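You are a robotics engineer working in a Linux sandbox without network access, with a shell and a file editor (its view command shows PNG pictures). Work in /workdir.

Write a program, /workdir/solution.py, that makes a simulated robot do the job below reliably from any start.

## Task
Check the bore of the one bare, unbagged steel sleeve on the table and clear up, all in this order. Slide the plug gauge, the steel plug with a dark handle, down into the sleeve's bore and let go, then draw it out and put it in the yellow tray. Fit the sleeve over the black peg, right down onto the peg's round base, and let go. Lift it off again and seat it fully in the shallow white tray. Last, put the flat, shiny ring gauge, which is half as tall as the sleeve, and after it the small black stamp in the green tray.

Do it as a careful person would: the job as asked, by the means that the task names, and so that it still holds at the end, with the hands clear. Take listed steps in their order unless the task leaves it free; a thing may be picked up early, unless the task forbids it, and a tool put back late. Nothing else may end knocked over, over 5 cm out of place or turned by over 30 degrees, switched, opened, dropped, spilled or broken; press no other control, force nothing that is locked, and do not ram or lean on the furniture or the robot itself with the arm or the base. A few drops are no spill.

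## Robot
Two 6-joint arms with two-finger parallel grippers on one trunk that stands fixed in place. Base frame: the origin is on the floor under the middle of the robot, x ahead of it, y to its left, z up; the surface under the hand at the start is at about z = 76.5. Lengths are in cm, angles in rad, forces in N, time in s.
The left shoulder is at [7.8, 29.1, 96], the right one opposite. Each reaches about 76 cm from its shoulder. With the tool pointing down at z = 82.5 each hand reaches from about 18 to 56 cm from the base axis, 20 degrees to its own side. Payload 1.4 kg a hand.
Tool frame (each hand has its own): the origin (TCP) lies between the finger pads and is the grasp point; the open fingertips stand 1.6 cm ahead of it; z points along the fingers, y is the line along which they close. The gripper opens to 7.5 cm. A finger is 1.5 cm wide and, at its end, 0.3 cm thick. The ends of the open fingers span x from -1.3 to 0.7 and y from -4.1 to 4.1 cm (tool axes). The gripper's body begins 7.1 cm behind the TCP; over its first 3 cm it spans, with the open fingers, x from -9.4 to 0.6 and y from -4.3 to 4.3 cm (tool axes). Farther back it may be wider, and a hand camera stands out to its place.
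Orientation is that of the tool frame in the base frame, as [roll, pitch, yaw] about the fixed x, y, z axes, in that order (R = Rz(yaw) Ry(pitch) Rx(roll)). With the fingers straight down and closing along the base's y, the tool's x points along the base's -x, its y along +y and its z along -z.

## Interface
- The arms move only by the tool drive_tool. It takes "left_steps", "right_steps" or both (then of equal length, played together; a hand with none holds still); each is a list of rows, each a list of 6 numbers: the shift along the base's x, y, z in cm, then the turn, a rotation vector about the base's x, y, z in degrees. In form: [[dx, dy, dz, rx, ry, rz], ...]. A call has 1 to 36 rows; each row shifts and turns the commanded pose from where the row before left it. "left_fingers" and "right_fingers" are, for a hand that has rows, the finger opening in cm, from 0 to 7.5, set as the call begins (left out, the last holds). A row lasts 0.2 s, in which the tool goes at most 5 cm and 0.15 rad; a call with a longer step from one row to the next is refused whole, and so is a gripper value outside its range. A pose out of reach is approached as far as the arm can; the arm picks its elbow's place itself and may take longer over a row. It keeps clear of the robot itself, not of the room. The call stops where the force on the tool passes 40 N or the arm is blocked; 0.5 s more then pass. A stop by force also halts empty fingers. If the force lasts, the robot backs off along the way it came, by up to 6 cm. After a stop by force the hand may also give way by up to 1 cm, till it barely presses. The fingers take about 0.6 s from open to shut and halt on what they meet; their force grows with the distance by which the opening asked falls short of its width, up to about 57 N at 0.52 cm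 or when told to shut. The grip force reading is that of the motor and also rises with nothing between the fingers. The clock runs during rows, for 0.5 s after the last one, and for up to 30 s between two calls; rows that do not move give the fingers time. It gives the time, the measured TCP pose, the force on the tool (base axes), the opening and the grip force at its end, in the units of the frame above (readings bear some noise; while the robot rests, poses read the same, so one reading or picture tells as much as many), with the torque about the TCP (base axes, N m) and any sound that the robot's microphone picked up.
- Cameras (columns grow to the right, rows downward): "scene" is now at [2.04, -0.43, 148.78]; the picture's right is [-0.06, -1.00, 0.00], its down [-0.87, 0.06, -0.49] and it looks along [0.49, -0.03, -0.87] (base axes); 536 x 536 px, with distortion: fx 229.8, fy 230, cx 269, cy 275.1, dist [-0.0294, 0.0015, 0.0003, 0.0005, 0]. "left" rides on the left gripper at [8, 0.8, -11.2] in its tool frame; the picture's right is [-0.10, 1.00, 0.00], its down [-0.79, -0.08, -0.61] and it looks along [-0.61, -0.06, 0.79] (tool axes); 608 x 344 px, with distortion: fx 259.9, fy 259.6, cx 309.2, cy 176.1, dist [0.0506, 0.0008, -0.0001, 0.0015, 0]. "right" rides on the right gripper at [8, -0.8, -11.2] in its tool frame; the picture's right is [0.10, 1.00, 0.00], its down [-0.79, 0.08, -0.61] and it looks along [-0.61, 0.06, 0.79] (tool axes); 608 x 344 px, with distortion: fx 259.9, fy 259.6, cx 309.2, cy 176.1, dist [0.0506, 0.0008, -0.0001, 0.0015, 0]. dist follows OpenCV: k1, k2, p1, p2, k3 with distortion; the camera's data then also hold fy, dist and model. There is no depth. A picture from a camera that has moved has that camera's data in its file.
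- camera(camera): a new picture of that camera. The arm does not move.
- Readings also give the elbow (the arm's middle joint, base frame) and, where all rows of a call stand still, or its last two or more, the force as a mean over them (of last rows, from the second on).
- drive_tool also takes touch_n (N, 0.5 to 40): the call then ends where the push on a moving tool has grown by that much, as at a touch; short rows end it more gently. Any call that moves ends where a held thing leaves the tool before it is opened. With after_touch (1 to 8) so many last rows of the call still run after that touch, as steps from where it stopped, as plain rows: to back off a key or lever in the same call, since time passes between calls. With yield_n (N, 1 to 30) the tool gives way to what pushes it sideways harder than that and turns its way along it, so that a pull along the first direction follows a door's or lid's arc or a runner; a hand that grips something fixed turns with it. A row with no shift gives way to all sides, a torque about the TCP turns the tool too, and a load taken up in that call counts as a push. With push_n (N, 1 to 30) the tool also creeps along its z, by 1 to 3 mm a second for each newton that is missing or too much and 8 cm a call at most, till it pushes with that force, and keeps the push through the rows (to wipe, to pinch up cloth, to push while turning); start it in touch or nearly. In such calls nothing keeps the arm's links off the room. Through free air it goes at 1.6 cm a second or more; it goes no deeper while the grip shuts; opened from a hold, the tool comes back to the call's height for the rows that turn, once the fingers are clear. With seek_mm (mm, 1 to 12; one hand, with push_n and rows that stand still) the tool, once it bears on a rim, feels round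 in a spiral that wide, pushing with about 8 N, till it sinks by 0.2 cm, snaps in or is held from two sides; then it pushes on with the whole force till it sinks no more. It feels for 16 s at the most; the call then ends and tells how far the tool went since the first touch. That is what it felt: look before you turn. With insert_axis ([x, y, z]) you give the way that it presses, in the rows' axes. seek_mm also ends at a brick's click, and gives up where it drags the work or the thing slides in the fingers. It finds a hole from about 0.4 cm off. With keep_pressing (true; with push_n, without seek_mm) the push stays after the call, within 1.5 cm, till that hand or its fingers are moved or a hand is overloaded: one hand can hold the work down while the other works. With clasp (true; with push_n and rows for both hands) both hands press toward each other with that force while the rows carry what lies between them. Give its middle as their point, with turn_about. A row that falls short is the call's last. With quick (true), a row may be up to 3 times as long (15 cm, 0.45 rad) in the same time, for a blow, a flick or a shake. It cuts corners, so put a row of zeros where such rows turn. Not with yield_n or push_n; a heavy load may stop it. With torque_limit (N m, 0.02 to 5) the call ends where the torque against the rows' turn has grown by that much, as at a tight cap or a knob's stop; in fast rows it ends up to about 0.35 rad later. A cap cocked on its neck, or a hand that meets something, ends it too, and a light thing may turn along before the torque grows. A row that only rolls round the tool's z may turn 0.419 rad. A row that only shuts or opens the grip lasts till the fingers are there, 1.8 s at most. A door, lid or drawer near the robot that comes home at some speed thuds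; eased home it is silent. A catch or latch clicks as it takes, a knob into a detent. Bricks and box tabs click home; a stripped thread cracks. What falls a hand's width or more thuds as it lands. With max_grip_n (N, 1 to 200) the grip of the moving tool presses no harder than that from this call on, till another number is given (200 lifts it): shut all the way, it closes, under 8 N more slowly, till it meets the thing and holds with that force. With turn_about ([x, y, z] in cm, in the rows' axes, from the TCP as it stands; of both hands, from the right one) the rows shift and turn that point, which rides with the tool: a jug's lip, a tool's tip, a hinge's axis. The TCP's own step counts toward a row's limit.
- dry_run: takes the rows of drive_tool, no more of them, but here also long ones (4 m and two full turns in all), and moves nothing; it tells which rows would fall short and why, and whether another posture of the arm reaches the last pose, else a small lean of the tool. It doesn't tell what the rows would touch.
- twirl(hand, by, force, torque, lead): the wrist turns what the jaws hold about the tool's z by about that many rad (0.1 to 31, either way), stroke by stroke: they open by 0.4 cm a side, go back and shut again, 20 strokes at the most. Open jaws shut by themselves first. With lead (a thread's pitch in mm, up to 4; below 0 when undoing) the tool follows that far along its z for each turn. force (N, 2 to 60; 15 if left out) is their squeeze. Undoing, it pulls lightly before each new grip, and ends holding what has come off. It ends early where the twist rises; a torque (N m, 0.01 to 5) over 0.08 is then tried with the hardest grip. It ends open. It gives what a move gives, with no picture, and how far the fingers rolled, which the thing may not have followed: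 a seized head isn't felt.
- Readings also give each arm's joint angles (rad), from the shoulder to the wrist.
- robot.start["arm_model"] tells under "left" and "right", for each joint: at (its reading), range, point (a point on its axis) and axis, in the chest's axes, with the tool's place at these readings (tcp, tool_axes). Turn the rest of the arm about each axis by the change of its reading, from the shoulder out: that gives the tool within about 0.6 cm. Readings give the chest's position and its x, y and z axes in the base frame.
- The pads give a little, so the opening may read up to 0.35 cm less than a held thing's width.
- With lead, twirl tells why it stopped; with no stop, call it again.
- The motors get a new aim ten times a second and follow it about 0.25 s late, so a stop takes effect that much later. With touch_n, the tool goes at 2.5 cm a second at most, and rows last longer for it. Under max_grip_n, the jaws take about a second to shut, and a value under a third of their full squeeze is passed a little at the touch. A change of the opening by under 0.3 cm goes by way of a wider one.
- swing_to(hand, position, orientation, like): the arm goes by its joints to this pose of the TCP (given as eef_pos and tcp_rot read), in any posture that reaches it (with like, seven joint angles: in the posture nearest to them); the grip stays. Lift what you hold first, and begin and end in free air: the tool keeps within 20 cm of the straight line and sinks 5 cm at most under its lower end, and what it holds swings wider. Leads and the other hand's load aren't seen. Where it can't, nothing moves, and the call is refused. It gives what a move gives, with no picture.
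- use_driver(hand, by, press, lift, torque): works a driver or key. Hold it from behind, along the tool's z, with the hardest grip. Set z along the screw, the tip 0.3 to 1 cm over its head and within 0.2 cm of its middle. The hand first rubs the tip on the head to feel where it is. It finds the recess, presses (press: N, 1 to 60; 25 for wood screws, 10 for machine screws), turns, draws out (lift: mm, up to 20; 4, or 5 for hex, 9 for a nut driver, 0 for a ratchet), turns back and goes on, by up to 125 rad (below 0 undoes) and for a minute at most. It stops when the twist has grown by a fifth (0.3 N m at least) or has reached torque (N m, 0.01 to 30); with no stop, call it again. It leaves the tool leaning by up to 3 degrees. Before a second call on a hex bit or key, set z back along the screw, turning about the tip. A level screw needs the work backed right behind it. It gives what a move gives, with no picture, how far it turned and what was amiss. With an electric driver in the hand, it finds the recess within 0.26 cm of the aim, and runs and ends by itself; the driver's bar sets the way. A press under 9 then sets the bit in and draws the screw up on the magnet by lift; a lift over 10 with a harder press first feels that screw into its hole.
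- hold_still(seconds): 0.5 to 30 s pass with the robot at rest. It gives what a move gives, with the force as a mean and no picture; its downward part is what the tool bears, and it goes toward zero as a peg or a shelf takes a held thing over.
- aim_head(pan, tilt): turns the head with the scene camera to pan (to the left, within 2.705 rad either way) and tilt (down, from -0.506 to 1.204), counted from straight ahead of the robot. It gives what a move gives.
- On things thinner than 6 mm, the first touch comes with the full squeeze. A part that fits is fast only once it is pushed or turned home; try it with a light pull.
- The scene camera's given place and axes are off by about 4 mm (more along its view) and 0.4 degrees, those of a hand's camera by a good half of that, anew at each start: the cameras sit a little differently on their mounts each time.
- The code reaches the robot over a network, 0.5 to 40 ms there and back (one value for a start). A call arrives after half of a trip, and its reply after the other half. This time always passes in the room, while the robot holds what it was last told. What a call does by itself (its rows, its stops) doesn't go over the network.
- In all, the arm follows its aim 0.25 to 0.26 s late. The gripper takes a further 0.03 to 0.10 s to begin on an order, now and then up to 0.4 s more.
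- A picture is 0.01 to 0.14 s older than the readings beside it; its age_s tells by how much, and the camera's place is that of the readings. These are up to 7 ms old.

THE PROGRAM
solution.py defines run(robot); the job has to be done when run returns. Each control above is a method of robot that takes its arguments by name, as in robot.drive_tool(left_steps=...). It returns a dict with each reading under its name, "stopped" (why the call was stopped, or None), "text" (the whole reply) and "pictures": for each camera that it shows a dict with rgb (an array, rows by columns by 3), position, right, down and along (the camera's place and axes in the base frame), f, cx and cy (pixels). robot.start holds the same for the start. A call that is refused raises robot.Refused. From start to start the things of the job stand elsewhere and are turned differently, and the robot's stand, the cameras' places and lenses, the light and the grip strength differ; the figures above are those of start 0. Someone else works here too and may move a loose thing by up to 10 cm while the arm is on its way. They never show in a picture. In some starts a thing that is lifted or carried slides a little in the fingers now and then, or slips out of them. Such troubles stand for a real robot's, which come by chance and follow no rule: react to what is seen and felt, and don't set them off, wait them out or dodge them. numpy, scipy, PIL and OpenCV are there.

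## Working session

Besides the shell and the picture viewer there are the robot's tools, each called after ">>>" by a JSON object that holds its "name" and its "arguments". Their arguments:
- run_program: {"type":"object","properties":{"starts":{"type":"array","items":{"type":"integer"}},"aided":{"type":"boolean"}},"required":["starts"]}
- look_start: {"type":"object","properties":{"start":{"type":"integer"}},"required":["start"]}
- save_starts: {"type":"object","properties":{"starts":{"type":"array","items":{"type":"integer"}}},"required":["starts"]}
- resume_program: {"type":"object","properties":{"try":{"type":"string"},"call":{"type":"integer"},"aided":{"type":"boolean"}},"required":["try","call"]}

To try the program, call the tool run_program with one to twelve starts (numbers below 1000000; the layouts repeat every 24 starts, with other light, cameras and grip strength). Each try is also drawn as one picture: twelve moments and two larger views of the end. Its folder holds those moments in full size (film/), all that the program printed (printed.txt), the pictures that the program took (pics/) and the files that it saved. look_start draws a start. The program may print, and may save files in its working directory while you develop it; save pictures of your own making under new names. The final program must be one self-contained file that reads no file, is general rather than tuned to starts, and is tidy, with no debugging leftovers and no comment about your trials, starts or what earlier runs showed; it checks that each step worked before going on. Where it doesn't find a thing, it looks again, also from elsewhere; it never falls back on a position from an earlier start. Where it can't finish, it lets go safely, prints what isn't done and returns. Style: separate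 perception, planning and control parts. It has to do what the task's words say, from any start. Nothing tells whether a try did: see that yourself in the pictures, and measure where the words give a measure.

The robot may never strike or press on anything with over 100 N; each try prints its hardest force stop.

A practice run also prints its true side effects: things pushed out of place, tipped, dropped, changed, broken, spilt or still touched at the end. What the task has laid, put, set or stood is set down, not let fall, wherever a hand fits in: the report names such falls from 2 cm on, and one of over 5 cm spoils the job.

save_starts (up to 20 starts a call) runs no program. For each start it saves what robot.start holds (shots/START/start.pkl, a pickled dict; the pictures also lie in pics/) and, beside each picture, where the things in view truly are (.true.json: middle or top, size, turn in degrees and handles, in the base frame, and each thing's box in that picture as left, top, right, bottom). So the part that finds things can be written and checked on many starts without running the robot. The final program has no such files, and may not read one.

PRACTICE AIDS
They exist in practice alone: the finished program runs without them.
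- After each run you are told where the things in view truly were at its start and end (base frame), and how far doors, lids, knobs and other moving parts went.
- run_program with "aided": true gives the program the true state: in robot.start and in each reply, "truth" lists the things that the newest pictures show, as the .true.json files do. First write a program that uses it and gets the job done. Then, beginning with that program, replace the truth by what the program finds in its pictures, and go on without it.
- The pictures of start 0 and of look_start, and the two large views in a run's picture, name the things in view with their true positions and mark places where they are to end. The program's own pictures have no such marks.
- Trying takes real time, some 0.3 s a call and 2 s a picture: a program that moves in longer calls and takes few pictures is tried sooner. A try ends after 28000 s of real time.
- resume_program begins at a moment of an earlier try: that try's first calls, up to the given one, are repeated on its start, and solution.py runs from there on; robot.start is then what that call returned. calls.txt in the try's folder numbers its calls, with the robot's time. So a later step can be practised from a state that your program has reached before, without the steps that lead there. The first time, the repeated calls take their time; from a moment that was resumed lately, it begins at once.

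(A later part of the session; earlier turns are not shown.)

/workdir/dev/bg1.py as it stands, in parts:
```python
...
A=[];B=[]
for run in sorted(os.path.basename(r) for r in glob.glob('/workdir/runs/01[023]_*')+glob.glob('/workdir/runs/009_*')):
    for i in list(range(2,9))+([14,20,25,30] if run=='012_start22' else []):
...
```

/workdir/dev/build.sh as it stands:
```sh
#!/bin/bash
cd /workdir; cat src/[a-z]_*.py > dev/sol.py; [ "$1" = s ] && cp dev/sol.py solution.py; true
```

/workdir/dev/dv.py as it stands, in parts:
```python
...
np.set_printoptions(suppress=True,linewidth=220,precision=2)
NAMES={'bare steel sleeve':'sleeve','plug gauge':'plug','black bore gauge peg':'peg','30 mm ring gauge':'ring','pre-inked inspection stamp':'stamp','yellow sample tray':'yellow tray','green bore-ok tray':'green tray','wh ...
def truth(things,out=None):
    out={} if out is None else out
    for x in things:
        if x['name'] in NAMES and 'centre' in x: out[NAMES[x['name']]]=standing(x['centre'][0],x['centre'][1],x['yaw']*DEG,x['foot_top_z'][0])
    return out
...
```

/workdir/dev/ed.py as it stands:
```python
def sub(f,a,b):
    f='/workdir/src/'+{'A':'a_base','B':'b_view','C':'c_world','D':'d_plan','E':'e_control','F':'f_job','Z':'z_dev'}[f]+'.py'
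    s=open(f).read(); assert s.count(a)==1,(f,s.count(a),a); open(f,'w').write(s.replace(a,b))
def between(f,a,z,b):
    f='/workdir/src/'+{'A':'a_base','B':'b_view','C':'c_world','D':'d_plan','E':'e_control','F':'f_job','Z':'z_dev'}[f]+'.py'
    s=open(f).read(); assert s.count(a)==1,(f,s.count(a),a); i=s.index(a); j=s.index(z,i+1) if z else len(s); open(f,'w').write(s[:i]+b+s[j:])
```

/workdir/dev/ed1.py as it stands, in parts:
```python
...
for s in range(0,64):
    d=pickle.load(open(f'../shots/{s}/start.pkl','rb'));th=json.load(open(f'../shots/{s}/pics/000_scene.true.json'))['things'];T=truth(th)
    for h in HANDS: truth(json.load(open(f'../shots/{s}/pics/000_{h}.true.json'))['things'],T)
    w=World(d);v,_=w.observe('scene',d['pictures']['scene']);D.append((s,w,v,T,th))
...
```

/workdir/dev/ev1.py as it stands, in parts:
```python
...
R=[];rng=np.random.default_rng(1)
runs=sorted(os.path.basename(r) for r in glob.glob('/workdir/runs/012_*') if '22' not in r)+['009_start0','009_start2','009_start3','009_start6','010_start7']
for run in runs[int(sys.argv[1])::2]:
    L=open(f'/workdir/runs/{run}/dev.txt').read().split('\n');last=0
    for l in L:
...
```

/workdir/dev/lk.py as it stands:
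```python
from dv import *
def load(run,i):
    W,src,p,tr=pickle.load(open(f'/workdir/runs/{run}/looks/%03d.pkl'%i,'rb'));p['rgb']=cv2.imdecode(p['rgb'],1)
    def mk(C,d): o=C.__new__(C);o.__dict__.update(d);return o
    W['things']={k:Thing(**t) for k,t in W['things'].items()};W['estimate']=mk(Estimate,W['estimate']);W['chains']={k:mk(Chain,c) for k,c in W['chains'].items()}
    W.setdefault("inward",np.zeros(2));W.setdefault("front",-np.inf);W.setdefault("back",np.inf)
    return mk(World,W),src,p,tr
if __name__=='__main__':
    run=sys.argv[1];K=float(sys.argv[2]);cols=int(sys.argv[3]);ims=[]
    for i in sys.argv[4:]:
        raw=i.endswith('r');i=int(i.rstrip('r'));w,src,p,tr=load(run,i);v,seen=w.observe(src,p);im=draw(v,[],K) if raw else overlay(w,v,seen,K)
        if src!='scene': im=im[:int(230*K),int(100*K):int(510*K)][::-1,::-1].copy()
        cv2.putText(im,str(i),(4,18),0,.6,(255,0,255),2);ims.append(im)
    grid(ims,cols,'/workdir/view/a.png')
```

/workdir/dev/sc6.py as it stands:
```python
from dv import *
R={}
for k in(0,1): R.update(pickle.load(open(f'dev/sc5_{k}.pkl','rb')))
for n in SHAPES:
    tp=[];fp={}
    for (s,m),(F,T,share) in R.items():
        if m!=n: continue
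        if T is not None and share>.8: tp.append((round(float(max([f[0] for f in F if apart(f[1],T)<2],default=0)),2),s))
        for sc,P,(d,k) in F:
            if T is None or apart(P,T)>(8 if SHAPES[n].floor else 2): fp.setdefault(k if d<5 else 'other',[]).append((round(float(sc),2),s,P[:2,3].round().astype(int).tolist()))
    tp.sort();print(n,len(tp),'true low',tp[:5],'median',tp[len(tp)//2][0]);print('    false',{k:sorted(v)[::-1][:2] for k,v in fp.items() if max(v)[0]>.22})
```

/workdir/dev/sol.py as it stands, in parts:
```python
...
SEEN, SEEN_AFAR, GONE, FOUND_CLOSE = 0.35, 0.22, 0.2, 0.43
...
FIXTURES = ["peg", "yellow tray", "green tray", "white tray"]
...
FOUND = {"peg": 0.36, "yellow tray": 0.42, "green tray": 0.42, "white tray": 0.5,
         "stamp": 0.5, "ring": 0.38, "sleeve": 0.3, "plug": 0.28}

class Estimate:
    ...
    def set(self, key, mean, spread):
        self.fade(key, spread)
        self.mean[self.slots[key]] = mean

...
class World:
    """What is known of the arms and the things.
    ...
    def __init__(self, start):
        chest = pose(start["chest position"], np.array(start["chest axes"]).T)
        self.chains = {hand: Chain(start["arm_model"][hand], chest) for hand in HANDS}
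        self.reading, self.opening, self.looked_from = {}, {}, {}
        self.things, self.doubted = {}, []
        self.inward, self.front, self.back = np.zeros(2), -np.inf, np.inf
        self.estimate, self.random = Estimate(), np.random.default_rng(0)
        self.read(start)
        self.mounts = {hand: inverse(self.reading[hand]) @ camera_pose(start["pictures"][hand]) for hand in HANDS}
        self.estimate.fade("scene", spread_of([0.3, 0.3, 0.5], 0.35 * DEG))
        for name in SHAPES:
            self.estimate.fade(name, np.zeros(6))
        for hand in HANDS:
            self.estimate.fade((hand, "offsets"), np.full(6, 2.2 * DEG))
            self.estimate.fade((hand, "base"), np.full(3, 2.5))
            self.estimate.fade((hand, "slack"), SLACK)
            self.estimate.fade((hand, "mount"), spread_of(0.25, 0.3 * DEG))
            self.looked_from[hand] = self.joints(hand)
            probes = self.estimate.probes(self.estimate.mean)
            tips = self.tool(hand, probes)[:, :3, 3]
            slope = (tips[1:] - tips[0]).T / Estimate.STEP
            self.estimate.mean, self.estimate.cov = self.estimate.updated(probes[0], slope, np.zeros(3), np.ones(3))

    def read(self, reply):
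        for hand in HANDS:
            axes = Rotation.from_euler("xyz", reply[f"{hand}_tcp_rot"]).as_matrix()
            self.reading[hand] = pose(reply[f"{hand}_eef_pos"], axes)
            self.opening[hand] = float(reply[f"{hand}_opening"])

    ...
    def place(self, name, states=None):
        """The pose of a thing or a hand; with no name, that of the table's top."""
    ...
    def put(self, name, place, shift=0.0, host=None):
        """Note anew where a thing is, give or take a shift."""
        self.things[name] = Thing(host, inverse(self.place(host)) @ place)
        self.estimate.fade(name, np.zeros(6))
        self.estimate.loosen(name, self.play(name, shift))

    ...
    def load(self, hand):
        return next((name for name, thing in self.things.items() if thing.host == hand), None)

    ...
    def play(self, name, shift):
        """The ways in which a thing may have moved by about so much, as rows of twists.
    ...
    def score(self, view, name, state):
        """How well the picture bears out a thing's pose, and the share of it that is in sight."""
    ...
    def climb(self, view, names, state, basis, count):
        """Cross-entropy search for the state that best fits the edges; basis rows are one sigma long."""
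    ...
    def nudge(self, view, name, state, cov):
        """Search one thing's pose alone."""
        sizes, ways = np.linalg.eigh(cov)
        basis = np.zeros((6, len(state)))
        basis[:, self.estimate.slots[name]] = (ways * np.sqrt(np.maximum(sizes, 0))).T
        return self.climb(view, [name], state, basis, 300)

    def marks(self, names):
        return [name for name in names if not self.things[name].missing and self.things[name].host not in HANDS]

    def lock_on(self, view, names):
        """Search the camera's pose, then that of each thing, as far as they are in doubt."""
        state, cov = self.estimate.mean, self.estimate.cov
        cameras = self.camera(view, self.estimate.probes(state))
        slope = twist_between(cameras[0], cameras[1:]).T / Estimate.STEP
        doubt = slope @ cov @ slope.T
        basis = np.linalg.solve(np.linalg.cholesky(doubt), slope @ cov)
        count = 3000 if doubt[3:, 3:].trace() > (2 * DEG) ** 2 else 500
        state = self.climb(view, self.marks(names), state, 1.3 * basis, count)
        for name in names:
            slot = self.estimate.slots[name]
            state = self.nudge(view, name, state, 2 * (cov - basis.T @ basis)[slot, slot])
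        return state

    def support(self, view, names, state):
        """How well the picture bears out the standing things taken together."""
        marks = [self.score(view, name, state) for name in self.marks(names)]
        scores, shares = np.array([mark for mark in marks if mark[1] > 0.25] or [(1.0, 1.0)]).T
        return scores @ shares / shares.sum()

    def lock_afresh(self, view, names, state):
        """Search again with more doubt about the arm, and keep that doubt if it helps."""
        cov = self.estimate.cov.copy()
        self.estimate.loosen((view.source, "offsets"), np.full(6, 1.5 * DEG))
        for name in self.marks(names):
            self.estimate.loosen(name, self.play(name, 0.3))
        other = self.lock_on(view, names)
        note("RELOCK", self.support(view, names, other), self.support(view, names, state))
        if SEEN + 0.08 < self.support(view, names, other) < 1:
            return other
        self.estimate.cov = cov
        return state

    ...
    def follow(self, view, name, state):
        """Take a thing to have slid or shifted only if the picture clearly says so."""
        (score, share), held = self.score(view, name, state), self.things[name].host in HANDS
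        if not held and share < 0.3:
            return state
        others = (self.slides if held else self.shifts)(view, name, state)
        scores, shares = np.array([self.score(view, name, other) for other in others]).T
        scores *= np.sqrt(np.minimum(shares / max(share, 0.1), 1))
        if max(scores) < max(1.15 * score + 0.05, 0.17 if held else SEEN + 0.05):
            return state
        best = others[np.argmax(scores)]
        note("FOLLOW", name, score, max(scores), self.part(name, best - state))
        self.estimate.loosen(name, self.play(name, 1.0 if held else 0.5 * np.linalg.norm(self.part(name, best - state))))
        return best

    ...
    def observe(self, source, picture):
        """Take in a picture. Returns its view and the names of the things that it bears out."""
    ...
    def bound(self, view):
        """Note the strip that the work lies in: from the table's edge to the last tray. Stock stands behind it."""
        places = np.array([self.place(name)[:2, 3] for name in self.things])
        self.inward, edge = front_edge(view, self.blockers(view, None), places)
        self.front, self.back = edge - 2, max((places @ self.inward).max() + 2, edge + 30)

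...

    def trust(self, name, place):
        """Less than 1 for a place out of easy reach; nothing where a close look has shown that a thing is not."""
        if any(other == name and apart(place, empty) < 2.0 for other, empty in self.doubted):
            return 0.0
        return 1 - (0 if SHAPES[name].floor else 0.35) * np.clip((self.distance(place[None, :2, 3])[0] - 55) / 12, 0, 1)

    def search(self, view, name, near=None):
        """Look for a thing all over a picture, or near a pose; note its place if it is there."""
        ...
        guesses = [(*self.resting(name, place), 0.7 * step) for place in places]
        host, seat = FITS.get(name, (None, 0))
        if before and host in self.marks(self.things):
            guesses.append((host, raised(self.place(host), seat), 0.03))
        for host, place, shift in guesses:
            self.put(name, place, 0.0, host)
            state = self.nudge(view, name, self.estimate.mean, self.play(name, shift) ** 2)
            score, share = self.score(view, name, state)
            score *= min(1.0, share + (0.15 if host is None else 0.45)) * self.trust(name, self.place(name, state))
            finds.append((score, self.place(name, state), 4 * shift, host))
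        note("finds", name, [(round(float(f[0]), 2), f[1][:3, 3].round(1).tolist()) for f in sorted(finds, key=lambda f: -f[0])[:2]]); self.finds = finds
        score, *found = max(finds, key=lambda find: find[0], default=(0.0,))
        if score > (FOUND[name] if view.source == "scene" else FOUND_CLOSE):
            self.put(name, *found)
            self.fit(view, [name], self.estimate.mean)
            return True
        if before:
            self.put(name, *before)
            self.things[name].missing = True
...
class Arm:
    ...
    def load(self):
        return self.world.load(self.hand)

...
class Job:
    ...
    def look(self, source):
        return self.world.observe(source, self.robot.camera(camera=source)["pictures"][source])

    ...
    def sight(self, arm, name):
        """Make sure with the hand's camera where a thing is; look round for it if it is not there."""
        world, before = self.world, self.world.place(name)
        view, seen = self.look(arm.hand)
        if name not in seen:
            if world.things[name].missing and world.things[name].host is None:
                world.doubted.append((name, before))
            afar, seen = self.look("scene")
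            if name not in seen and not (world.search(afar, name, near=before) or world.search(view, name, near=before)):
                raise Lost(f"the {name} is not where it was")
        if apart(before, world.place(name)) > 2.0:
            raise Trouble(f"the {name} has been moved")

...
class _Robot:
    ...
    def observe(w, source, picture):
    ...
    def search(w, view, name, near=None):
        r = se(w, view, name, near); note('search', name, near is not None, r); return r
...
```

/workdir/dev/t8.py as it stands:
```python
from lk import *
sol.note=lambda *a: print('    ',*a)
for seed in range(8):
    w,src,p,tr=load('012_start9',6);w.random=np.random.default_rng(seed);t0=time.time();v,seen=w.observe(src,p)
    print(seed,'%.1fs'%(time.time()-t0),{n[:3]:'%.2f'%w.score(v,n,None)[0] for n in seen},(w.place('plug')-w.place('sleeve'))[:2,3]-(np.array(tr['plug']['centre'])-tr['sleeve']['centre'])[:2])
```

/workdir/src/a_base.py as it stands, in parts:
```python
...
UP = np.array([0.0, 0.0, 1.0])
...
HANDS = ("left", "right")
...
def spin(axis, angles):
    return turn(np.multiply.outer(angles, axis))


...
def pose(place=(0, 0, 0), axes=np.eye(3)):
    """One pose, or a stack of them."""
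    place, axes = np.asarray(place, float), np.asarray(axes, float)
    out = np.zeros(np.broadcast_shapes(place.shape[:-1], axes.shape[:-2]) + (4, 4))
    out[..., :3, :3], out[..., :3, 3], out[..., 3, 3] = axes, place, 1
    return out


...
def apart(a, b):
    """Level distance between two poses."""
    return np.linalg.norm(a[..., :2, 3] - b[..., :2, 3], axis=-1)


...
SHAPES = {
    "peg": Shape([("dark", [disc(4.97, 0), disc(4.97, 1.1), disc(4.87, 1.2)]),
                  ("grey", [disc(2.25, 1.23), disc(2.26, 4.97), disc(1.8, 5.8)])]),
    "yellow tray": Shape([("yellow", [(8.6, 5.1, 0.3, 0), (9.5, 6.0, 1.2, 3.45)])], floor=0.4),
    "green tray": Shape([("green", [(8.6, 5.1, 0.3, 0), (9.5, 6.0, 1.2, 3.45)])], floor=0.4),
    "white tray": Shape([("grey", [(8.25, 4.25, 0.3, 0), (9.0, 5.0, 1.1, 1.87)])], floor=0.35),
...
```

```bash
cd /workdir/dev; cat > p2.py <<'E'
from ed import *
sub('C','if max(scores) < max(1.15 * score + 0.05, 0.17 if held else SEEN + 0.05):','if max(scores) < (1.15 * max(score, 0.1) + 0.05 if held else max(score, SEEN) + 0.05):')
sub('C','''        state = self.climb(view, self.marks(names), state, 1.3 * basis, count)
''','''        tries = [self.climb(view, self.marks(names), state, 1.3 * basis, count) for _ in range(3)]
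        state = max(tries, key=lambda tried: self.support(view, names, tried))
''')
sub('C','''        scores, shares = np.array([mark for mark in marks if mark[1] > 0.25] or [(1.0, 1.0)]).T
        return scores @ shares / shares.sum()
''','''        scores, shares = np.array([mark for mark in marks if mark[1] > 0.25] or [(np.nan, 1.0)]).T
        return scores @ shares / shares.sum()
''')
sub('C','"""How well the picture bears out the standing things taken together."""','"""How well the picture bears out the standing things taken together; not a number if none is in sight."""')
sub('C','if SEEN + 0.08 < self.support(view, names, other) < 1:','if self.support(view, names, other) > SEEN + 0.08:')
E
python3 p2.py && ./build.sh; OMP_NUM_THREADS=1 python3 t8.py; cat > sc5.py <<'E'
from dv import *
R={}
for s in range(int(sys.argv[1]),64,2):
    d=pickle.load(open(f'shots/{s}/start.pkl','rb'));T=truth(json.load(open(f'shots/{s}/pics/000_scene.true.json'))['things'])
    for h in HANDS: truth(json.load(open(f'shots/{s}/pics/000_{h}.true.json'))['things'],T)
    w=World(d);v,_=w.observe('scene',d['pictures']['scene'])
    for n in SHAPES:
        if n=='stamp':
            K=dict(w.things)
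            for k in FIXTURES:
                if k in T: w.put(k,T[k],0.)
            w.bound(v);w.things=K
        w.finds=[];w.search(v,n);F=w.finds;w.things.pop(n,None);tr=None
        if n in T:
            w.put(n,T[n],0.0);tr=w.score(v,n,None)[1];w.things.pop(n)
        R[s,n]=([(f[0],f[1],min([(apart(f[1],T[k])-(0 if k==n or not SHAPES[k].floor else 5),k) for k in T])) for f in F],T.get(n),tr)
        if SHAPES[n].floor and n in T and n!='white tray': w.put(n,T[n],0.0)
pickle.dump(R,open(f'dev/sc5_{sys.argv[1]}.pkl','wb'))
E
cd ..; export OMP_NUM_THREADS=1; python3 dev/sc5.py 0 & python3 dev/sc5.py 1; wait; python3 dev/sc6.py
```

```text
0 1.2s {'peg': '0.50', 'yel': '0.50', 'whi': '0.62', 'sta': '0.67', 'rin': '0.66', 'sle': '0.50', 'plu': '0.48'} [0.02 0.07]
     FOLLOW sleeve 0.3721705145239828 0.4643713843132544 [0.69 0.28 0.   0.   0.   0.  ]
1 1.2s {'peg': '0.50', 'yel': '0.51', 'whi': '0.62', 'sta': '0.67', 'rin': '0.66', 'sle': '0.49', 'plu': '0.48'} [0.02 0.06]
2 1.1s {'peg': '0.50', 'yel': '0.50', 'whi': '0.62', 'sta': '0.67', 'rin': '0.66', 'sle': '0.50', 'plu': '0.48'} [0.02 0.07]
     FOLLOW sleeve 0.3773636944695476 0.4695890377290203 [0.72 0.31 0.   0.   0.   0.  ]
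3 1.2s {'peg': '0.50', 'yel': '0.51', 'whi': '0.62', 'sta': '0.67', 'rin': '0.66', 'sle': '0.49', 'plu': '0.48'} [0.02 0.06]
4 1.2s {'peg': '0.50', 'yel': '0.50', 'whi': '0.62', 'sta': '0.67', 'rin': '0.66', 'sle': '0.50', 'plu': '0.48'} [0.02 0.07]
5 1.1s {'peg': '0.50', 'yel': '0.50', 'whi': '0.62', 'sta': '0.67', 'rin': '0.66', 'sle': '0.50', 'plu': '0.48'} [0.02 0.07]
     FOLLOW sleeve 0.3820308392920019 0.4649800546939565 [ 0.61  0.35 -0.    0.    0.    0.  ]
6 1.1s {'peg': '0.50', 'yel': '0.51', 'whi': '0.62', 'sta': '0.67', 'rin': '0.66', 'sle': '0.49', 'plu': '0.48'} [0.03 0.06]
7 1.0s {'peg': '0.50', 'yel': '0.50', 'whi': '0.62', 'sta': '0.67', 'rin': '0.66', 'sle': '0.50', 'plu': '0.48'} [0.02 0.07]
peg 54 true low [(0.46, 56), (0.47, 31), (0.48, 4), (0.48, 10), (0.48, 35)] median 0.51
    false {'other': [(0.54, 6, [52, -8]), (0.54, 2, [51, -8])], 'peg': [(0.27, 57, [53, -7]), (0.27, 39, [53, -3])], 'ring': [(0.3, 48, [34, 32]), (0.29, 37, [28, 28])], 'sleeve': [(0.32, 4, [36, 3]), (0.3, 39, [43, 5])], 'stamp': [(0.23, 9, [45, 9]), (0.22, 20, [39, 22])]}
yellow tray 33 true low [(0.54, 27), (0.55, 1), (0.56, 49), (0.58, 18), (0.58, 25)] median 0.6
    false {'other': [(0.58, 22, [56, 20]), (0.57, 57, [59, -24])]}
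green tray 4 true low [(0.6, 6), (0.63, 50), (0.63, 54), (0.65, 2)] median 0.63
    false {'other': [(0.43, 15, [59, 19]), (0.42, 51, [49, 22])], 'ring': [(0.24, 4, [36, 27]), (0.24, 4, [36, 27])]}
white tray 33 true low [(0.6, 31), (0.61, 46), (0.63, 9), (0.63, 56), (0.64, 5)] median 0.65
    false {'other': [(0.68, 2, [62, -7]), (0.68, 2, [62, -7])], 'stamp': [(0.39, 9, [40, 9]), (0.34, 26, [35, 1])], 'ring': [(0.24, 7, [35, 36]), (0.22, 34, [34, 31])], 'peg': [(0.34, 62, [43, -8]), (0.32, 32, [48, 28])], 'sleeve': [(0.34, 44, [34, -1])]}
stamp 40 true low [(0.48, 40), (0.56, 42), (0.57, 45), (0.59, 0), (0.59, 9)] median 0.65
    false {'plug': [(0.57, 61, [42, -18]), (0.54, 30, [50, -22])], 'peg': [(0.42, 7, [49, -5]), (0.39, 34, [48, -4])], 'stamp': [(0.53, 4, [41, 15]), (0.52, 28, [40, 15])], 'other': [(0.45, 63, [52, 12]), (0.4, 62, [48, 8])], 'green tray': [(0.3, 38, [42, 14]), (0.28, 47, [41, 15])], 'ring': [(0.33, 47, [34, 33]), (0.23, 19, [38, 9])]}
ring 13 true low [(0.59, 54), (0.61, 7), (0.65, 29), (0.65, 48), (0.66, 22)] median 0.68
    false {'sleeve': [(0.35, 21, [38, 2]), (0.28, 50, [40, -10])], 'peg': [(0.28, 53, [44, -9]), (0.27, 24, [44, -8])], 'yellow tray': [(0.36, 4, [45, -29]), (0.25, 23, [40, -40])], 'other': [(0.27, 41, [60, 18]), (0.26, 5, [53, 26])], 'stamp': [(0.27, 36, [31, 11]), (0.25, 60, [31, 11])]}
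sleeve 63 true low [(0.31, 26), (0.35, 56), (0.35, 59), (0.36, 46), (0.37, 33)] median 0.47
    false {'peg': [(0.38, 26, [50, -8]), (0.37, 57, [55, -8])], 'ring': [(0.61, 50, [37, 29]), (0.53, 48, [35, 33])], 'other': [(0.37, 54, [50, -8]), (0.33, 2, [50, -9])], 'sleeve': [(0.32, 11, [40, -2]), (0.3, 63, [39, 4])], 'yellow tray': [(0.38, 4, [44, -28]), (0.28, 14, [43, -25])], 'stamp': [(0.41, 62, [28, 11]), (0.41, 47, [28, 8])], 'green tray': [(0.35, 24, [52, 16]), (0.32, 9, [62, 15])]}
plug 56 true low [(0.33, 11), (0.35, 26), (0.36, 10), (0.36, 25), (0.36, 35)] median 0.41
    false {'stamp': [(0.44, 54, [33, 1]), (0.42, 41, [36, 18])], 'ring': [(0.28, 17, [43, 37]), (0.28, 7, [35, 39])], 'plug': [(0.31, 54, [46, -20]), (0.31, 46, [50, 2])]}
```

```bash
cd /workdir/dev; cat > cf1.py <<'E'
from lk import *
import glob,re,os
R={}
runs=sorted(os.path.basename(r) for r in glob.glob('/workdir/runs/012_*')+glob.glob('/workdir/runs/009_*') if '22' not in r)
for run in runs[int(sys.argv[1])::2]:
    L=open(f'/workdir/runs/{run}/dev.txt').read().split('\n');done=set()
    for a,b in zip(L,L[1:]):
        m=re.search(r'\] look (\d+) (left|right)',a);k=re.search(r'\] plan (\w+) ',b)
        if not(m and k) or k.group(1) in done: continue
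        n=k.group(1);w,src,p,tr=load(run,int(m.group(1)));v,seen=w.observe(src,p)
        if w.things[n].host is not None or np.linalg.norm(w.place(n)[:3,3]-v.eye)>30 or w.score(v,n,None)[1]<.5: continue
        done.add(n);P=w.place(n)
        for o in ('plug','stamp','ring','sleeve'):
            K=dict(w.things);w.things={a:t for a,t in K.items() if a not in (n,o) and t.host not in (n,o)};best=0
            for yaw in (0,.8,1.6,2.4) if o=='stamp' else (0,):
                w.put(o,P@pose(axes=spin(UP,yaw)));st=w.nudge(v,o,w.estimate.mean,w.play(o,.8)**2);st=w.follow(v,o,st);best=max(best,w.score(v,o,st)[0])
            R.setdefault((o,n),[]).append(best);w.things=K
pickle.dump(R,open(f'cf1_{sys.argv[1]}.pkl','wb'))
E
export OMP_NUM_THREADS=1; python3 cf1.py 0 & python3 cf1.py 1; wait; python3 - <<'E'
import pickle,numpy as np
A,B=[pickle.load(open(f'/workdir/dev/cf1_{k}.pkl','rb')) for k in (0,1)]
for k in sorted(set(A)|set(B)): print('model %s on %s'%k,np.sort(A.get(k,[])+B.get(k,[])).round(2))
E
```

```text
model plug on plug [0.48 0.48 0.48 0.49 0.5  0.52]
model plug on ring [0.07 0.1  0.14 0.16 0.16 0.16 0.19]
model plug on sleeve [0.09 0.1  0.11 0.13 0.14 0.14 0.14]
model plug on stamp [0.11 0.22 0.24 0.25 0.27 0.28 0.28]
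model ring on plug [0.09 0.14 0.16 0.16 0.16 0.22]
model ring on ring [0.5  0.52 0.57 0.62 0.62 0.63 0.63]
model ring on sleeve [0.19 0.25 0.29 0.3  0.32 0.32 0.33]
model ring on stamp [0.13 0.13 0.16 0.17 0.19 0.2  0.23]
model sleeve on plug [0.   0.07 0.09 0.15 0.17 0.22]
model sleeve on ring [0.18 0.19 0.23 0.24 0.25 0.26 0.27]
model sleeve on sleeve [0.48 0.57 0.59 0.63 0.64 0.66 0.67]
model sleeve on stamp [0.05 0.1  0.14 0.14 0.14 0.16 0.18]
model stamp on plug [0.23 0.31 0.34 0.42 0.45 0.46]
model stamp on ring [0.08 0.13 0.15 0.16 0.2  0.2  0.22]
model stamp on sleeve [0.19 0.22 0.23 0.24 0.24 0.28 0.34]
model stamp on stamp [0.54 0.57 0.62 0.65 0.65 0.66 0.66]
```

```bash
cd /workdir/dev; cat > p3.py <<'E'
from ed import *
sub('C','"stamp": 0.5, "ring"','"stamp": 0.53, "ring"')
sub('C','''            score *= min(1.0, share + (0.15 if host is None else 0.45)) * self.trust(name, self.place(name, state))
''','''            score *= min(1.0, share + (0.15 if host is None else 0.45))
            score *= self.trust(name, self.place(name, state)) if view.source == "scene" else 1
''')
sub('C','''    def trust(self, name, place):''','''    def doubt(self, view, name):
        """A close look has not borne a thing out: if it should have, note that it is not there."""
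        if self.score(view, name, None)[1] > 0.4:
            self.things[name].missing = True
            if self.things[name].host is None:
                self.doubted.append((name, self.place(name)))

    def trust(self, name, place):''')
sub('F','''            if world.things[name].missing and world.things[name].host is None:
                world.doubted.append((name, before))
            afar, seen = self.look("scene")
            if name not in seen and not (world.search(afar, name, near=before) or world.search(view, name, near=before)):
''','''            world.doubt(view, name)
            afar, seen = self.look("scene")
            if name not in seen and not (world.search(view, name, near=before) or world.search(afar, name, near=before)):
''')
E
python3 p3.py && ./build.sh s; cat > sm.sh <<'E'
#!/bin/bash
cd /workdir; for r in runs/$1_*; do echo "== $r"; grep -E "PRINT|FOLLOW|RELOCK|blocked|  !|wiggle|enter|rock|seated|Trace|Error|end |search .* True (True|False)|search .* False False" $r/dev.txt | sed -E 's/ +/ /g; s/ -?0\. -?0\. -?0\. -?0\. \]/]/' | cut -c1-130 | awk '{ if ($2=="enter"||$2=="wiggle"||$2=="seated"||$2=="rock") printf "%s%s ", substr($2,1,1),$3; else if ($2=="FOLLOW") printf "%s F:%s ", $1, substr($0,index($0,$3)); else if ($2=="search") printf "%s S:%s%s ", $1,$3,($NF=="True"?"+":"-"); else print "\n" $0}' | grep -v '^$' | head -${2:-24}; done
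E
```

```text
(no output)
```

>>> {"name": "run_program", "arguments": {"starts": [22,9,16,19,20,21,23,32], "aided": true}}

```text
start 22: the program ran to its end; ended at 306 s after 184 calls; force stops 0; side effects: none; picture: runs/014_start22/film.png
truly, at the start (base frame, cm): plug gauge middle [51.8, 2.0, 82.0], turned 36.0 degrees; sleeve's bore top [33.9, 19.8, 76.5], turned -76.0 degrees; yellow sample tray top [55.2, 19.8, 76.7], turned 135.0 degrees; bare steel sleeve middle [33.9, 19.8, 78.2], turned -76.0 degrees; base of the gauge peg top [41.7, 30.4, 77.6], turned 135.0 degrees; white to-measure tray top [48.4, 39.2, 76.8], turned 135.0 degrees; 30 mm ring gauge middle [4.0, 54.2, 77.4], turned -137.0 degrees; green bore-ok tray top [26.0, 52.8, 76.7], turned -45.0 degrees; green bore-ok tray middle [26.0, 52.8, 78.2], turned -45.0 degrees; black bore gauge peg middle [41.7, 30.4, 79.4], turned 135.0 degrees; white to-measure tray middle [48.4, 39.2, 77.5], turned 135.0 degrees; bagged steel sleeve middle [32.2, 68.9, 78.5], turned 175.0 degrees; bagged steel sleeve middle [51.2, 60.5, 78.3], turned 92.0 degrees; milky bag middle [31.9, 69.8, 76.6]; milky bag middle [31.0, 70.3, 76.7]; bagged steel sleeve middle [60.5, 44.2, 78.3], turned -25.0 degrees
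truly, at the end (base frame, cm): plug gauge middle [56.4, 18.6, 82.4], turned 50.0 degrees; sleeve's bore top [47.6, 40.2, 76.9], turned -10.0 degrees; yellow sample tray top [55.2, 19.8, 76.7], turned 135.0 degrees; bare steel sleeve middle [47.6, 40.2, 78.6], turned -10.0 degrees; base of the gauge peg top [41.7, 30.4, 77.6], turned 135.0 degrees; white to-measure tray top [48.4, 39.2, 76.8], turned 135.0 degrees; 30 mm ring gauge middle [28.2, 50.4, 77.8], turned 157.0 degrees; green bore-ok tray top [26.0, 52.8, 76.7], turned -45.0 degrees; pre-inked inspection stamp middle [22.9, 55.8, 80.3], turned 46.0 degrees; green bore-ok tray middle [26.0, 52.8, 78.2], turned -45.0 degrees; bagged steel sleeve middle [32.2, 68.9, 78.5], turned 175.0 degrees; milky bag middle [31.0, 70.3, 76.7]; milky bag middle [31.9, 69.8, 76.6]; light blue rag middle [11.4, 83.9, 77.4], its own corners [[16.7, 85.8, 76.8], [10.0, 95.3, 76.8], [0.0, 83.7, 76.8], [10.5, 71.7, 76.9]], 79% lying open; black bore gauge peg middle [41.7, 30.4, 79.4], turned 135.0 degrees; white to-measure tray middle [48.4, 39.2, 77.5], turned 135.0 degrees

start 9: the program ran to its end; ended at 231 s after 130 calls; force stops 0; side effects: none; picture: runs/014_start9/film.png
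truly, at the start (base frame, cm): plug gauge middle [40.2, -20.8, 82.0], turned 78.0 degrees; sleeve's bore top [38.8, -8.3, 76.5], turned -141.0 degrees; yellow sample tray top [58.0, -25.0, 76.7], turned 90.0 degrees; bare steel sleeve middle [38.8, -8.3, 78.2], turned -141.0 degrees; base of the gauge peg top [56.0, -8.0, 77.6], turned 90.0 degrees; white to-measure tray top [67.0, -6.5, 76.8], turned 90.0 degrees; 30 mm ring gauge middle [47.3, 33.4, 77.4], turned 96.0 degrees; green bore-ok tray top [59.1, 20.7, 76.7], turned 88.0 degrees; pre-inked inspection stamp middle [43.9, 9.5, 79.9], turned 134.0 degrees; yellow sample tray middle [58.0, -25.0, 78.2], turned 90.0 degrees; black bore gauge peg middle [56.0, -8.0, 79.4], turned 90.0 degrees; bagged steel sleeve middle [75.3, -34.5, 78.3], turned 34.0 degrees; bagged steel sleeve middle [74.0, -42.5, 78.3], turned 53.0 degrees; white to-measure tray middle [67.0, -6.5, 77.5], turned 90.0 degrees; bagged steel sleeve middle [76.3, -26.5, 78.3], turned 112.0 degrees; green bore-ok tray middle [59.1, 20.7, 78.2], turned 88.0 degrees
truly, at the end (base frame, cm): plug gauge middle [58.1, -29.4, 82.4], turned 63.0 degrees; sleeve's bore top [57.3, -7.4, 81.2], turned -146.0 degrees; yellow sample tray top [58.0, -25.0, 76.7], turned 90.0 degrees; bare steel sleeve middle [58.0, -7.1, 82.8], turned -146.0 degrees; base of the gauge peg top [57.1, -7.5, 77.6], turned 90.0 degrees; 30 mm ring gauge middle [47.3, 33.4, 77.4], turned 96.0 degrees; green bore-ok tray top [59.1, 20.7, 76.7], turned 88.0 degrees; pre-inked inspection stamp middle [43.9, 9.5, 79.9], turned 134.0 degrees
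Trying to seat the sleeve in the white tray: the sleeve cannot be set down as it is held.
Trying to seat the sleeve in the white tray: the sleeve cannot be set down as it is held.
Trying to seat the sleeve in the white tray: the sleeve cannot be set down as it is held.
Trying to seat the sleeve in the white tray: the sleeve cannot be set down as it is held.
Trying to seat the sleeve in the white tray: the sleeve cannot be set down as it is held.
Trying to seat the sleeve in the white tray: the sleeve cannot be set down as it is held.
Trying to seat the sleeve in the white tray: the sleeve cannot be set down as it is held.
Trying to seat the sleeve in the white tray: the sleeve cannot be set down as it is held.
Not done: seat the sleeve in the white tray.
Not done: put the ring gauge in the green tray.
Not done: put the stamp in the green tray.

start 16: the program ran to its end; ended at 329 s after 203 calls; force stops 0; side effects: none; picture: runs/014_start16/film.png
truly, at the start (base frame, cm): plug gauge middle [32.9, -18.7, 82.0], turned -59.0 degrees; sleeve's bore top [33.4, -1.1, 76.5], turned -95.0 degrees; yellow sample tray top [53.0, -30.6, 76.7], turned 98.0 degrees; bare steel sleeve middle [33.4, -1.1, 78.2], turned -95.0 degrees; base of the gauge peg top [51.0, -8.0, 77.6], turned 90.0 degrees; white to-measure tray top [62.0, -6.5, 76.8], turned 90.0 degrees; 30 mm ring gauge middle [46.0, 38.1, 77.4], turned 179.0 degrees; green bore-ok tray top [50.4, 22.8, 76.7], turned 90.0 degrees; pre-inked inspection stamp middle [45.9, 3.8, 79.9], turned -42.0 degrees; black bore gauge peg middle [51.0, -8.0, 79.4], turned 90.0 degrees; green bore-ok tray middle [50.4, 22.8, 78.2], turned 90.0 degrees; yellow sample tray middle [53.0, -30.6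, 78.2], turned 98.0 degrees
truly, at the end (base frame, cm): plug gauge middle [52.9, -30.7, 82.4], turned -81.0 degrees; sleeve's bore top [62.0, -9.6, 76.9], turned -117.0 degrees; yellow sample tray top [53.0, -30.6, 76.7], turned 98.0 degrees; bare steel sleeve middle [62.0, -9.6, 78.6], turned -117.0 degrees; base of the gauge peg top [51.0, -8.0, 77.6], turned 91.0 degrees; white to-measure tray top [62.0, -6.5, 76.8], turned 90.0 degrees; 30 mm ring gauge middle [50.3, 26.1, 77.8], turned 119.0 degrees; green bore-ok tray top [50.4, 22.8, 76.7], turned 90.0 degrees; pre-inked inspection stamp middle [50.2, 18.3, 80.3], turned 1.0 degrees; green water bottle middle [50.0, -72.0, 89.1], turned 90.0 degrees

start 19: the program ran to its end; ended at 312 s after 180 calls; force stops 0; side effects: none; picture: runs/014_start19/film.png
truly, at the start (base frame, cm): plug gauge middle [36.8, -15.1, 82.0], turned -167.0 degrees; sleeve's bore top [33.5, -6.3, 76.5], turned -163.0 degrees; yellow sample tray top [46.4, -34.1, 76.7], turned -18.0 degrees; bare steel sleeve middle [33.5, -6.3, 78.2], turned -163.0 degrees; base of the gauge peg top [51.0, -8.0, 77.6], turned 90.0 degrees; white to-measure tray top [62.0, -6.5, 76.8], turned 90.0 degrees; 30 mm ring gauge middle [38.6, 12.6, 77.4], turned -42.0 degrees; pre-inked inspection stamp middle [45.7, 3.8, 79.9], turned 144.0 degrees; lid middle [50.0, -72.0, 101.3], turned 90.0 degrees; yellow sample tray middle [46.4, -34.1, 78.2], turned -18.0 degrees; green water bottle middle [50.0, -72.0, 89.1], turned 90.0 degrees; green bore-ok tray middle [52.3, 22.6, 78.2], turned 83.0 degrees; black bore gauge peg middle [51.0, -8.0, 79.4], turned 90.0 degrees
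truly, at the end (base frame, cm): plug gauge middle [42.0, -32.6, 82.4], turned 167.0 degrees; sleeve's bore top [62.1, -7.9, 76.9], turned -163.0 degrees; yellow sample tray top [46.4, -34.1, 76.7], turned -18.0 degrees; bare steel sleeve middle [62.1, -7.9, 78.6], turned -163.0 degrees; base of the gauge peg top [51.0, -8.0, 77.6], turned 90.0 degrees; white to-measure tray top [62.0, -6.5, 76.8], turned 90.0 degrees; 30 mm ring gauge middle [53.2, 25.7, 77.8], turned 11.0 degrees; green bore-ok tray top [52.3, 22.6, 76.7], turned 83.0 degrees; pre-inked inspection stamp middle [51.6, 18.1, 80.3], turned 173.0 degrees; lid middle [50.0, -72.0, 101.3], turned 90.0 degrees; green water bottle middle [50.0, -72.0, 89.1], turned 90.0 degrees; yellow sample tray middle [46.4, -34.1, 78.2], turned -18.0 degrees

start 20: the program ran to its end; ended at 363 s after 207 calls; force stops 0; side effects: none; picture: runs/014_start20/film.png
truly, at the start (base frame, cm): plug gauge middle [39.2, -26.3, 82.0], turned -66.0 degrees; sleeve's bore top [35.6, 1.4, 76.5], turned 33.0 degrees; yellow sample tray top [52.5, -30.0, 76.7], turned -109.0 degrees; bare steel sleeve middle [35.6, 1.4, 78.2], turned 33.0 degrees; base of the gauge peg top [51.0, -8.0, 77.6], turned 90.0 degrees; white to-measure tray top [62.0, -6.5, 76.8], turned 90.0 degrees; 30 mm ring gauge middle [44.0, 34.2, 77.4], turned 137.0 degrees; green bore-ok tray top [53.5, 18.2, 76.7], turned -96.0 degrees; pre-inked inspection stamp middle [40.1, 23.1, 79.9], turned 126.0 degrees; yellow sample tray middle [52.5, -30.0, 78.2], turned -109.0 degrees; black bore gauge peg middle [51.0, -8.0, 79.4], turned 90.0 degrees; green bore-ok tray middle [53.5, 18.2, 78.2], turned -96.0 degrees; white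 to-measure tray middle [62.0, -6.5, 77.5], turned 90.0 degrees; bagged steel sleeve middle [70.3, -34.5, 78.3], turned 34.0 degrees; bagged steel sleeve middle [69.0, -42.5, 78.3], turned 53.0 degrees; bagged steel sleeve middle [71.3, -26.5, 78.3], turned 112.0 degrees
truly, at the end (base frame, cm): plug gauge middle [52.2, -31.3, 82.4], turned -134.0 degrees; sleeve's bore top [62.2, -8.1, 76.9], turned 2.0 degrees; yellow sample tray top [52.5, -30.0, 76.7], turned -109.0 degrees; bare steel sleeve middle [62.2, -8.1, 78.6], turned 2.0 degrees; base of the gauge peg top [51.0, -8.0, 77.6], turned 90.0 degrees; white to-measure tray top [62.0, -6.5, 76.8], turned 90.0 degrees; 30 mm ring gauge middle [53.9, 21.2, 77.8], turned 115.0 degrees; green bore-ok tray top [53.5, 18.2, 76.7], turned -96.0 degrees; pre-inked inspection stamp middle [53.1, 13.6, 80.3], turned 174.0 degrees; lid middle [50.0, -72.0, 101.3], turned 90.0 degrees; green water bottle middle [50.0, -72.0, 89.1], turned 90.0 degrees

start 21: the program ran to its end; ended at 316 s after 188 calls; force stops 0; side effects: none; picture: runs/014_start21/film.png
truly, at the start (base frame, cm): plug gauge middle [44.8, -19.0, 82.0], turned 126.0 degrees; sleeve's bore top [36.1, 1.2, 76.5], turned -93.0 degrees; yellow sample tray top [46.2, -37.7, 76.7], turned 121.0 degrees; bare steel sleeve middle [36.1, 1.2, 78.2], turned -93.0 degrees; base of the gauge peg top [46.0, -8.0, 77.6], turned 90.0 degrees; white to-measure tray top [57.0, -6.5, 76.8], turned 90.0 degrees; 30 mm ring gauge middle [38.0, 31.2, 77.4], turned 76.0 degrees; pre-inked inspection stamp middle [28.6, 13.4, 79.9], turned -18.0 degrees; yellow sample tray middle [46.2, -37.7, 78.2], turned 121.0 degrees; black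 bore gauge peg middle [46.0, -8.0, 79.4], turned 90.0 degrees; bagged steel sleeve middle [65.3, -34.5, 78.3], turned 34.0 degrees; bagged steel sleeve middle [66.3, -26.5, 78.3], turned 112.0 degrees; bagged steel sleeve middle [64.0, -42.5, 78.3], turned 53.0 degrees; bagged steel sleeve middle [66.3, -18.9, 78.3], turned -172.0 degrees; white to-measure tray middle [57.0, -6.5, 77.5], turned 90.0 degrees; bagged steel sleeve middle [72.5, -30.5, 78.3], turned -129.0 degrees
truly, at the end (base frame, cm): plug gauge middle [45.2, -36.4, 82.4], turned 112.0 degrees; sleeve's bore top [57.3, -9.5, 76.9], turned -100.0 degrees; yellow sample tray top [46.2, -37.7, 76.7], turned 121.0 degrees; bare steel sleeve middle [57.3, -9.5, 78.6], turned -100.0 degrees; base of the gauge peg top [46.0, -7.9, 77.6], turned 89.0 degrees; white to-measure tray top [57.0, -6.5, 76.8], turned 90.0 degrees; 30 mm ring gauge middle [49.5, 25.1, 77.8], turned 83.0 degrees; green bore-ok tray top [49.0, 22.0, 76.7], turned 90.0 degrees; pre-inked inspection stamp middle [49.0, 17.6, 80.3], turned 0.0 degrees; lid middle [45.0, -72.0, 101.3], turned 90.0 degrees; green water bottle middle [45.0, -72.0, 89.1], turned 90.0 degrees; yellow sample tray middle [46.2, -37.7, 78.2], turned 121.0 degrees

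start 23: the program ran to its end; ended at 327 s after 191 calls; force stops 0; side effects: none; picture: runs/014_start23/film.png
truly, at the start (base frame, cm): plug gauge middle [34.7, -18.0, 82.0], turned -29.0 degrees; sleeve's bore top [29.4, -6.0, 76.5], turned -47.0 degrees; yellow sample tray top [44.0, -36.9, 76.7], turned -150.0 degrees; bare steel sleeve middle [29.4, -6.0, 78.2], turned -47.0 degrees; base of the gauge peg top [46.0, -8.0, 77.6], turned 90.0 degrees; white to-measure tray top [57.0, -6.5, 76.8], turned 90.0 degrees; 30 mm ring gauge middle [35.2, 30.9, 77.4], turned -121.0 degrees; pre-inked inspection stamp middle [28.7, 8.3, 79.9], turned -91.0 degrees; yellow sample tray middle [44.0, -36.9, 78.2], turned -150.0 degrees; black bore gauge peg middle [46.0, -8.0, 79.4], turned 90.0 degrees; bagged steel sleeve middle [65.3, -34.5, 78.3], turned 34.0 degrees; bagged steel sleeve middle [66.3, -26.5, 78.3], turned 112.0 degrees; bagged steel sleeve middle [64.0, -42.5, 78.3], turned 53.0 degrees; bagged steel sleeve middle [66.3, -18.9, 78.3], turned -172.0 degrees; white to-measure tray middle [57.0, -6.5, 77.5], turned 90.0 degrees; bagged steel sleeve middle [72.5, -30.5, 78.3], turned -129.0 degrees
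truly, at the end (base frame, cm): plug gauge middle [42.9, -37.7, 82.4], turned -67.0 degrees; sleeve's bore top [57.4, -8.0, 76.9], turned -69.0 degrees; yellow sample tray top [44.0, -36.9, 76.7], turned -150.0 degrees; bare steel sleeve middle [57.4, -8.0, 78.6], turned -69.0 degrees; base of the gauge peg top [46.0, -8.0, 77.6], turned 91.0 degrees; white to-measure tray top [57.0, -6.5, 76.8], turned 90.0 degrees; 30 mm ring gauge middle [46.8, 25.2, 77.8], turned -120.0 degrees; green bore-ok tray top [47.1, 22.1, 76.7], turned -88.0 degrees; pre-inked inspection stamp middle [47.3, 17.6, 80.3], turned 2.0 degrees; lid middle [45.0, -72.0, 101.3], turned 90.0 degrees; green water bottle middle [45.0, -72.0, 89.1], turned 90.0 degrees; yellow sample tray middle [44.0, -36.9, 78.2], turned -150.0 degrees

start 32: the program ran to its end; ended at 316 s after 187 calls; force stops 0; side effects: none; picture: runs/014_start32/film.png
truly, at the start (base frame, cm): plug gauge middle [48.1, 4.7, 82.0], turned 153.0 degrees; sleeve's bore top [37.7, 14.5, 76.5], turned -145.0 degrees; yellow sample tray top [58.7, 16.3, 76.7], turned 135.0 degrees; bare steel sleeve middle [37.7, 14.5, 78.2], turned -145.0 degrees; base of the gauge peg top [45.3, 26.9, 77.6], turned 135.0 degrees; white to-measure tray top [52.0, 35.7, 76.8], turned 135.0 degrees; 30 mm ring gauge middle [3.3, 53.8, 77.4], turned 175.0 degrees; green bore-ok tray top [27.0, 49.6, 76.7], turned -43.0 degrees; pre-inked inspection stamp middle [25.0, 35.2, 79.9], turned -131.0 degrees; green bore-ok tray middle [27.0, 49.6, 78.2], turned -43.0 degrees; black bore gauge peg middle [45.3, 26.9, 79.4], turned 135.0 degrees; white to-measure tray middle [52.0, 35.7, 77.5], turned 135.0 degrees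; bagged steel sleeve middle [35.7, 65.4, 78.5], turned 175.0 degrees; yellow sample tray middle [58.7, 16.3, 78.2], turned 135.0 degrees; milky bag middle [35.4, 66.3, 76.6]; milky bag middle [34.5, 66.8, 76.7]
truly, at the end (base frame, cm): plug gauge middle [59.9, 15.3, 82.4], turned 172.0 degrees; sleeve's bore top [51.0, 36.7, 76.9], turned -67.0 degrees; yellow sample tray top [58.7, 16.3, 76.7], turned 135.0 degrees; bare steel sleeve middle [51.0, 36.7, 78.6], turned -67.0 degrees; base of the gauge peg top [45.3, 26.9, 77.6], turned 136.0 degrees; white to-measure tray top [52.0, 35.7, 76.8], turned 135.0 degrees; 30 mm ring gauge middle [29.3, 47.4, 77.8], turned 95.0 degrees; green bore-ok tray top [27.0, 49.6, 76.7], turned -43.0 degrees; pre-inked inspection stamp middle [23.8, 52.7, 80.3], turned -132.0 degrees; green bore-ok tray middle [27.0, 49.6, 78.2], turned -43.0 degrees; bagged steel sleeve middle [35.7, 65.4, 78.5], turned 175.0 degrees; milky bag middle [34.5, 66.8, 76.7]; milky bag middle [35.4, 66.3, 76.6]; light blue rag middle [15.0, 80.4, 77.4], its own corners [[20.2, 82.3, 76.8], [13.6, 91.8, 76.8], [3.6, 80.1, 76.8], [14.1, 68.2, 76.9]], 79% lying open
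```

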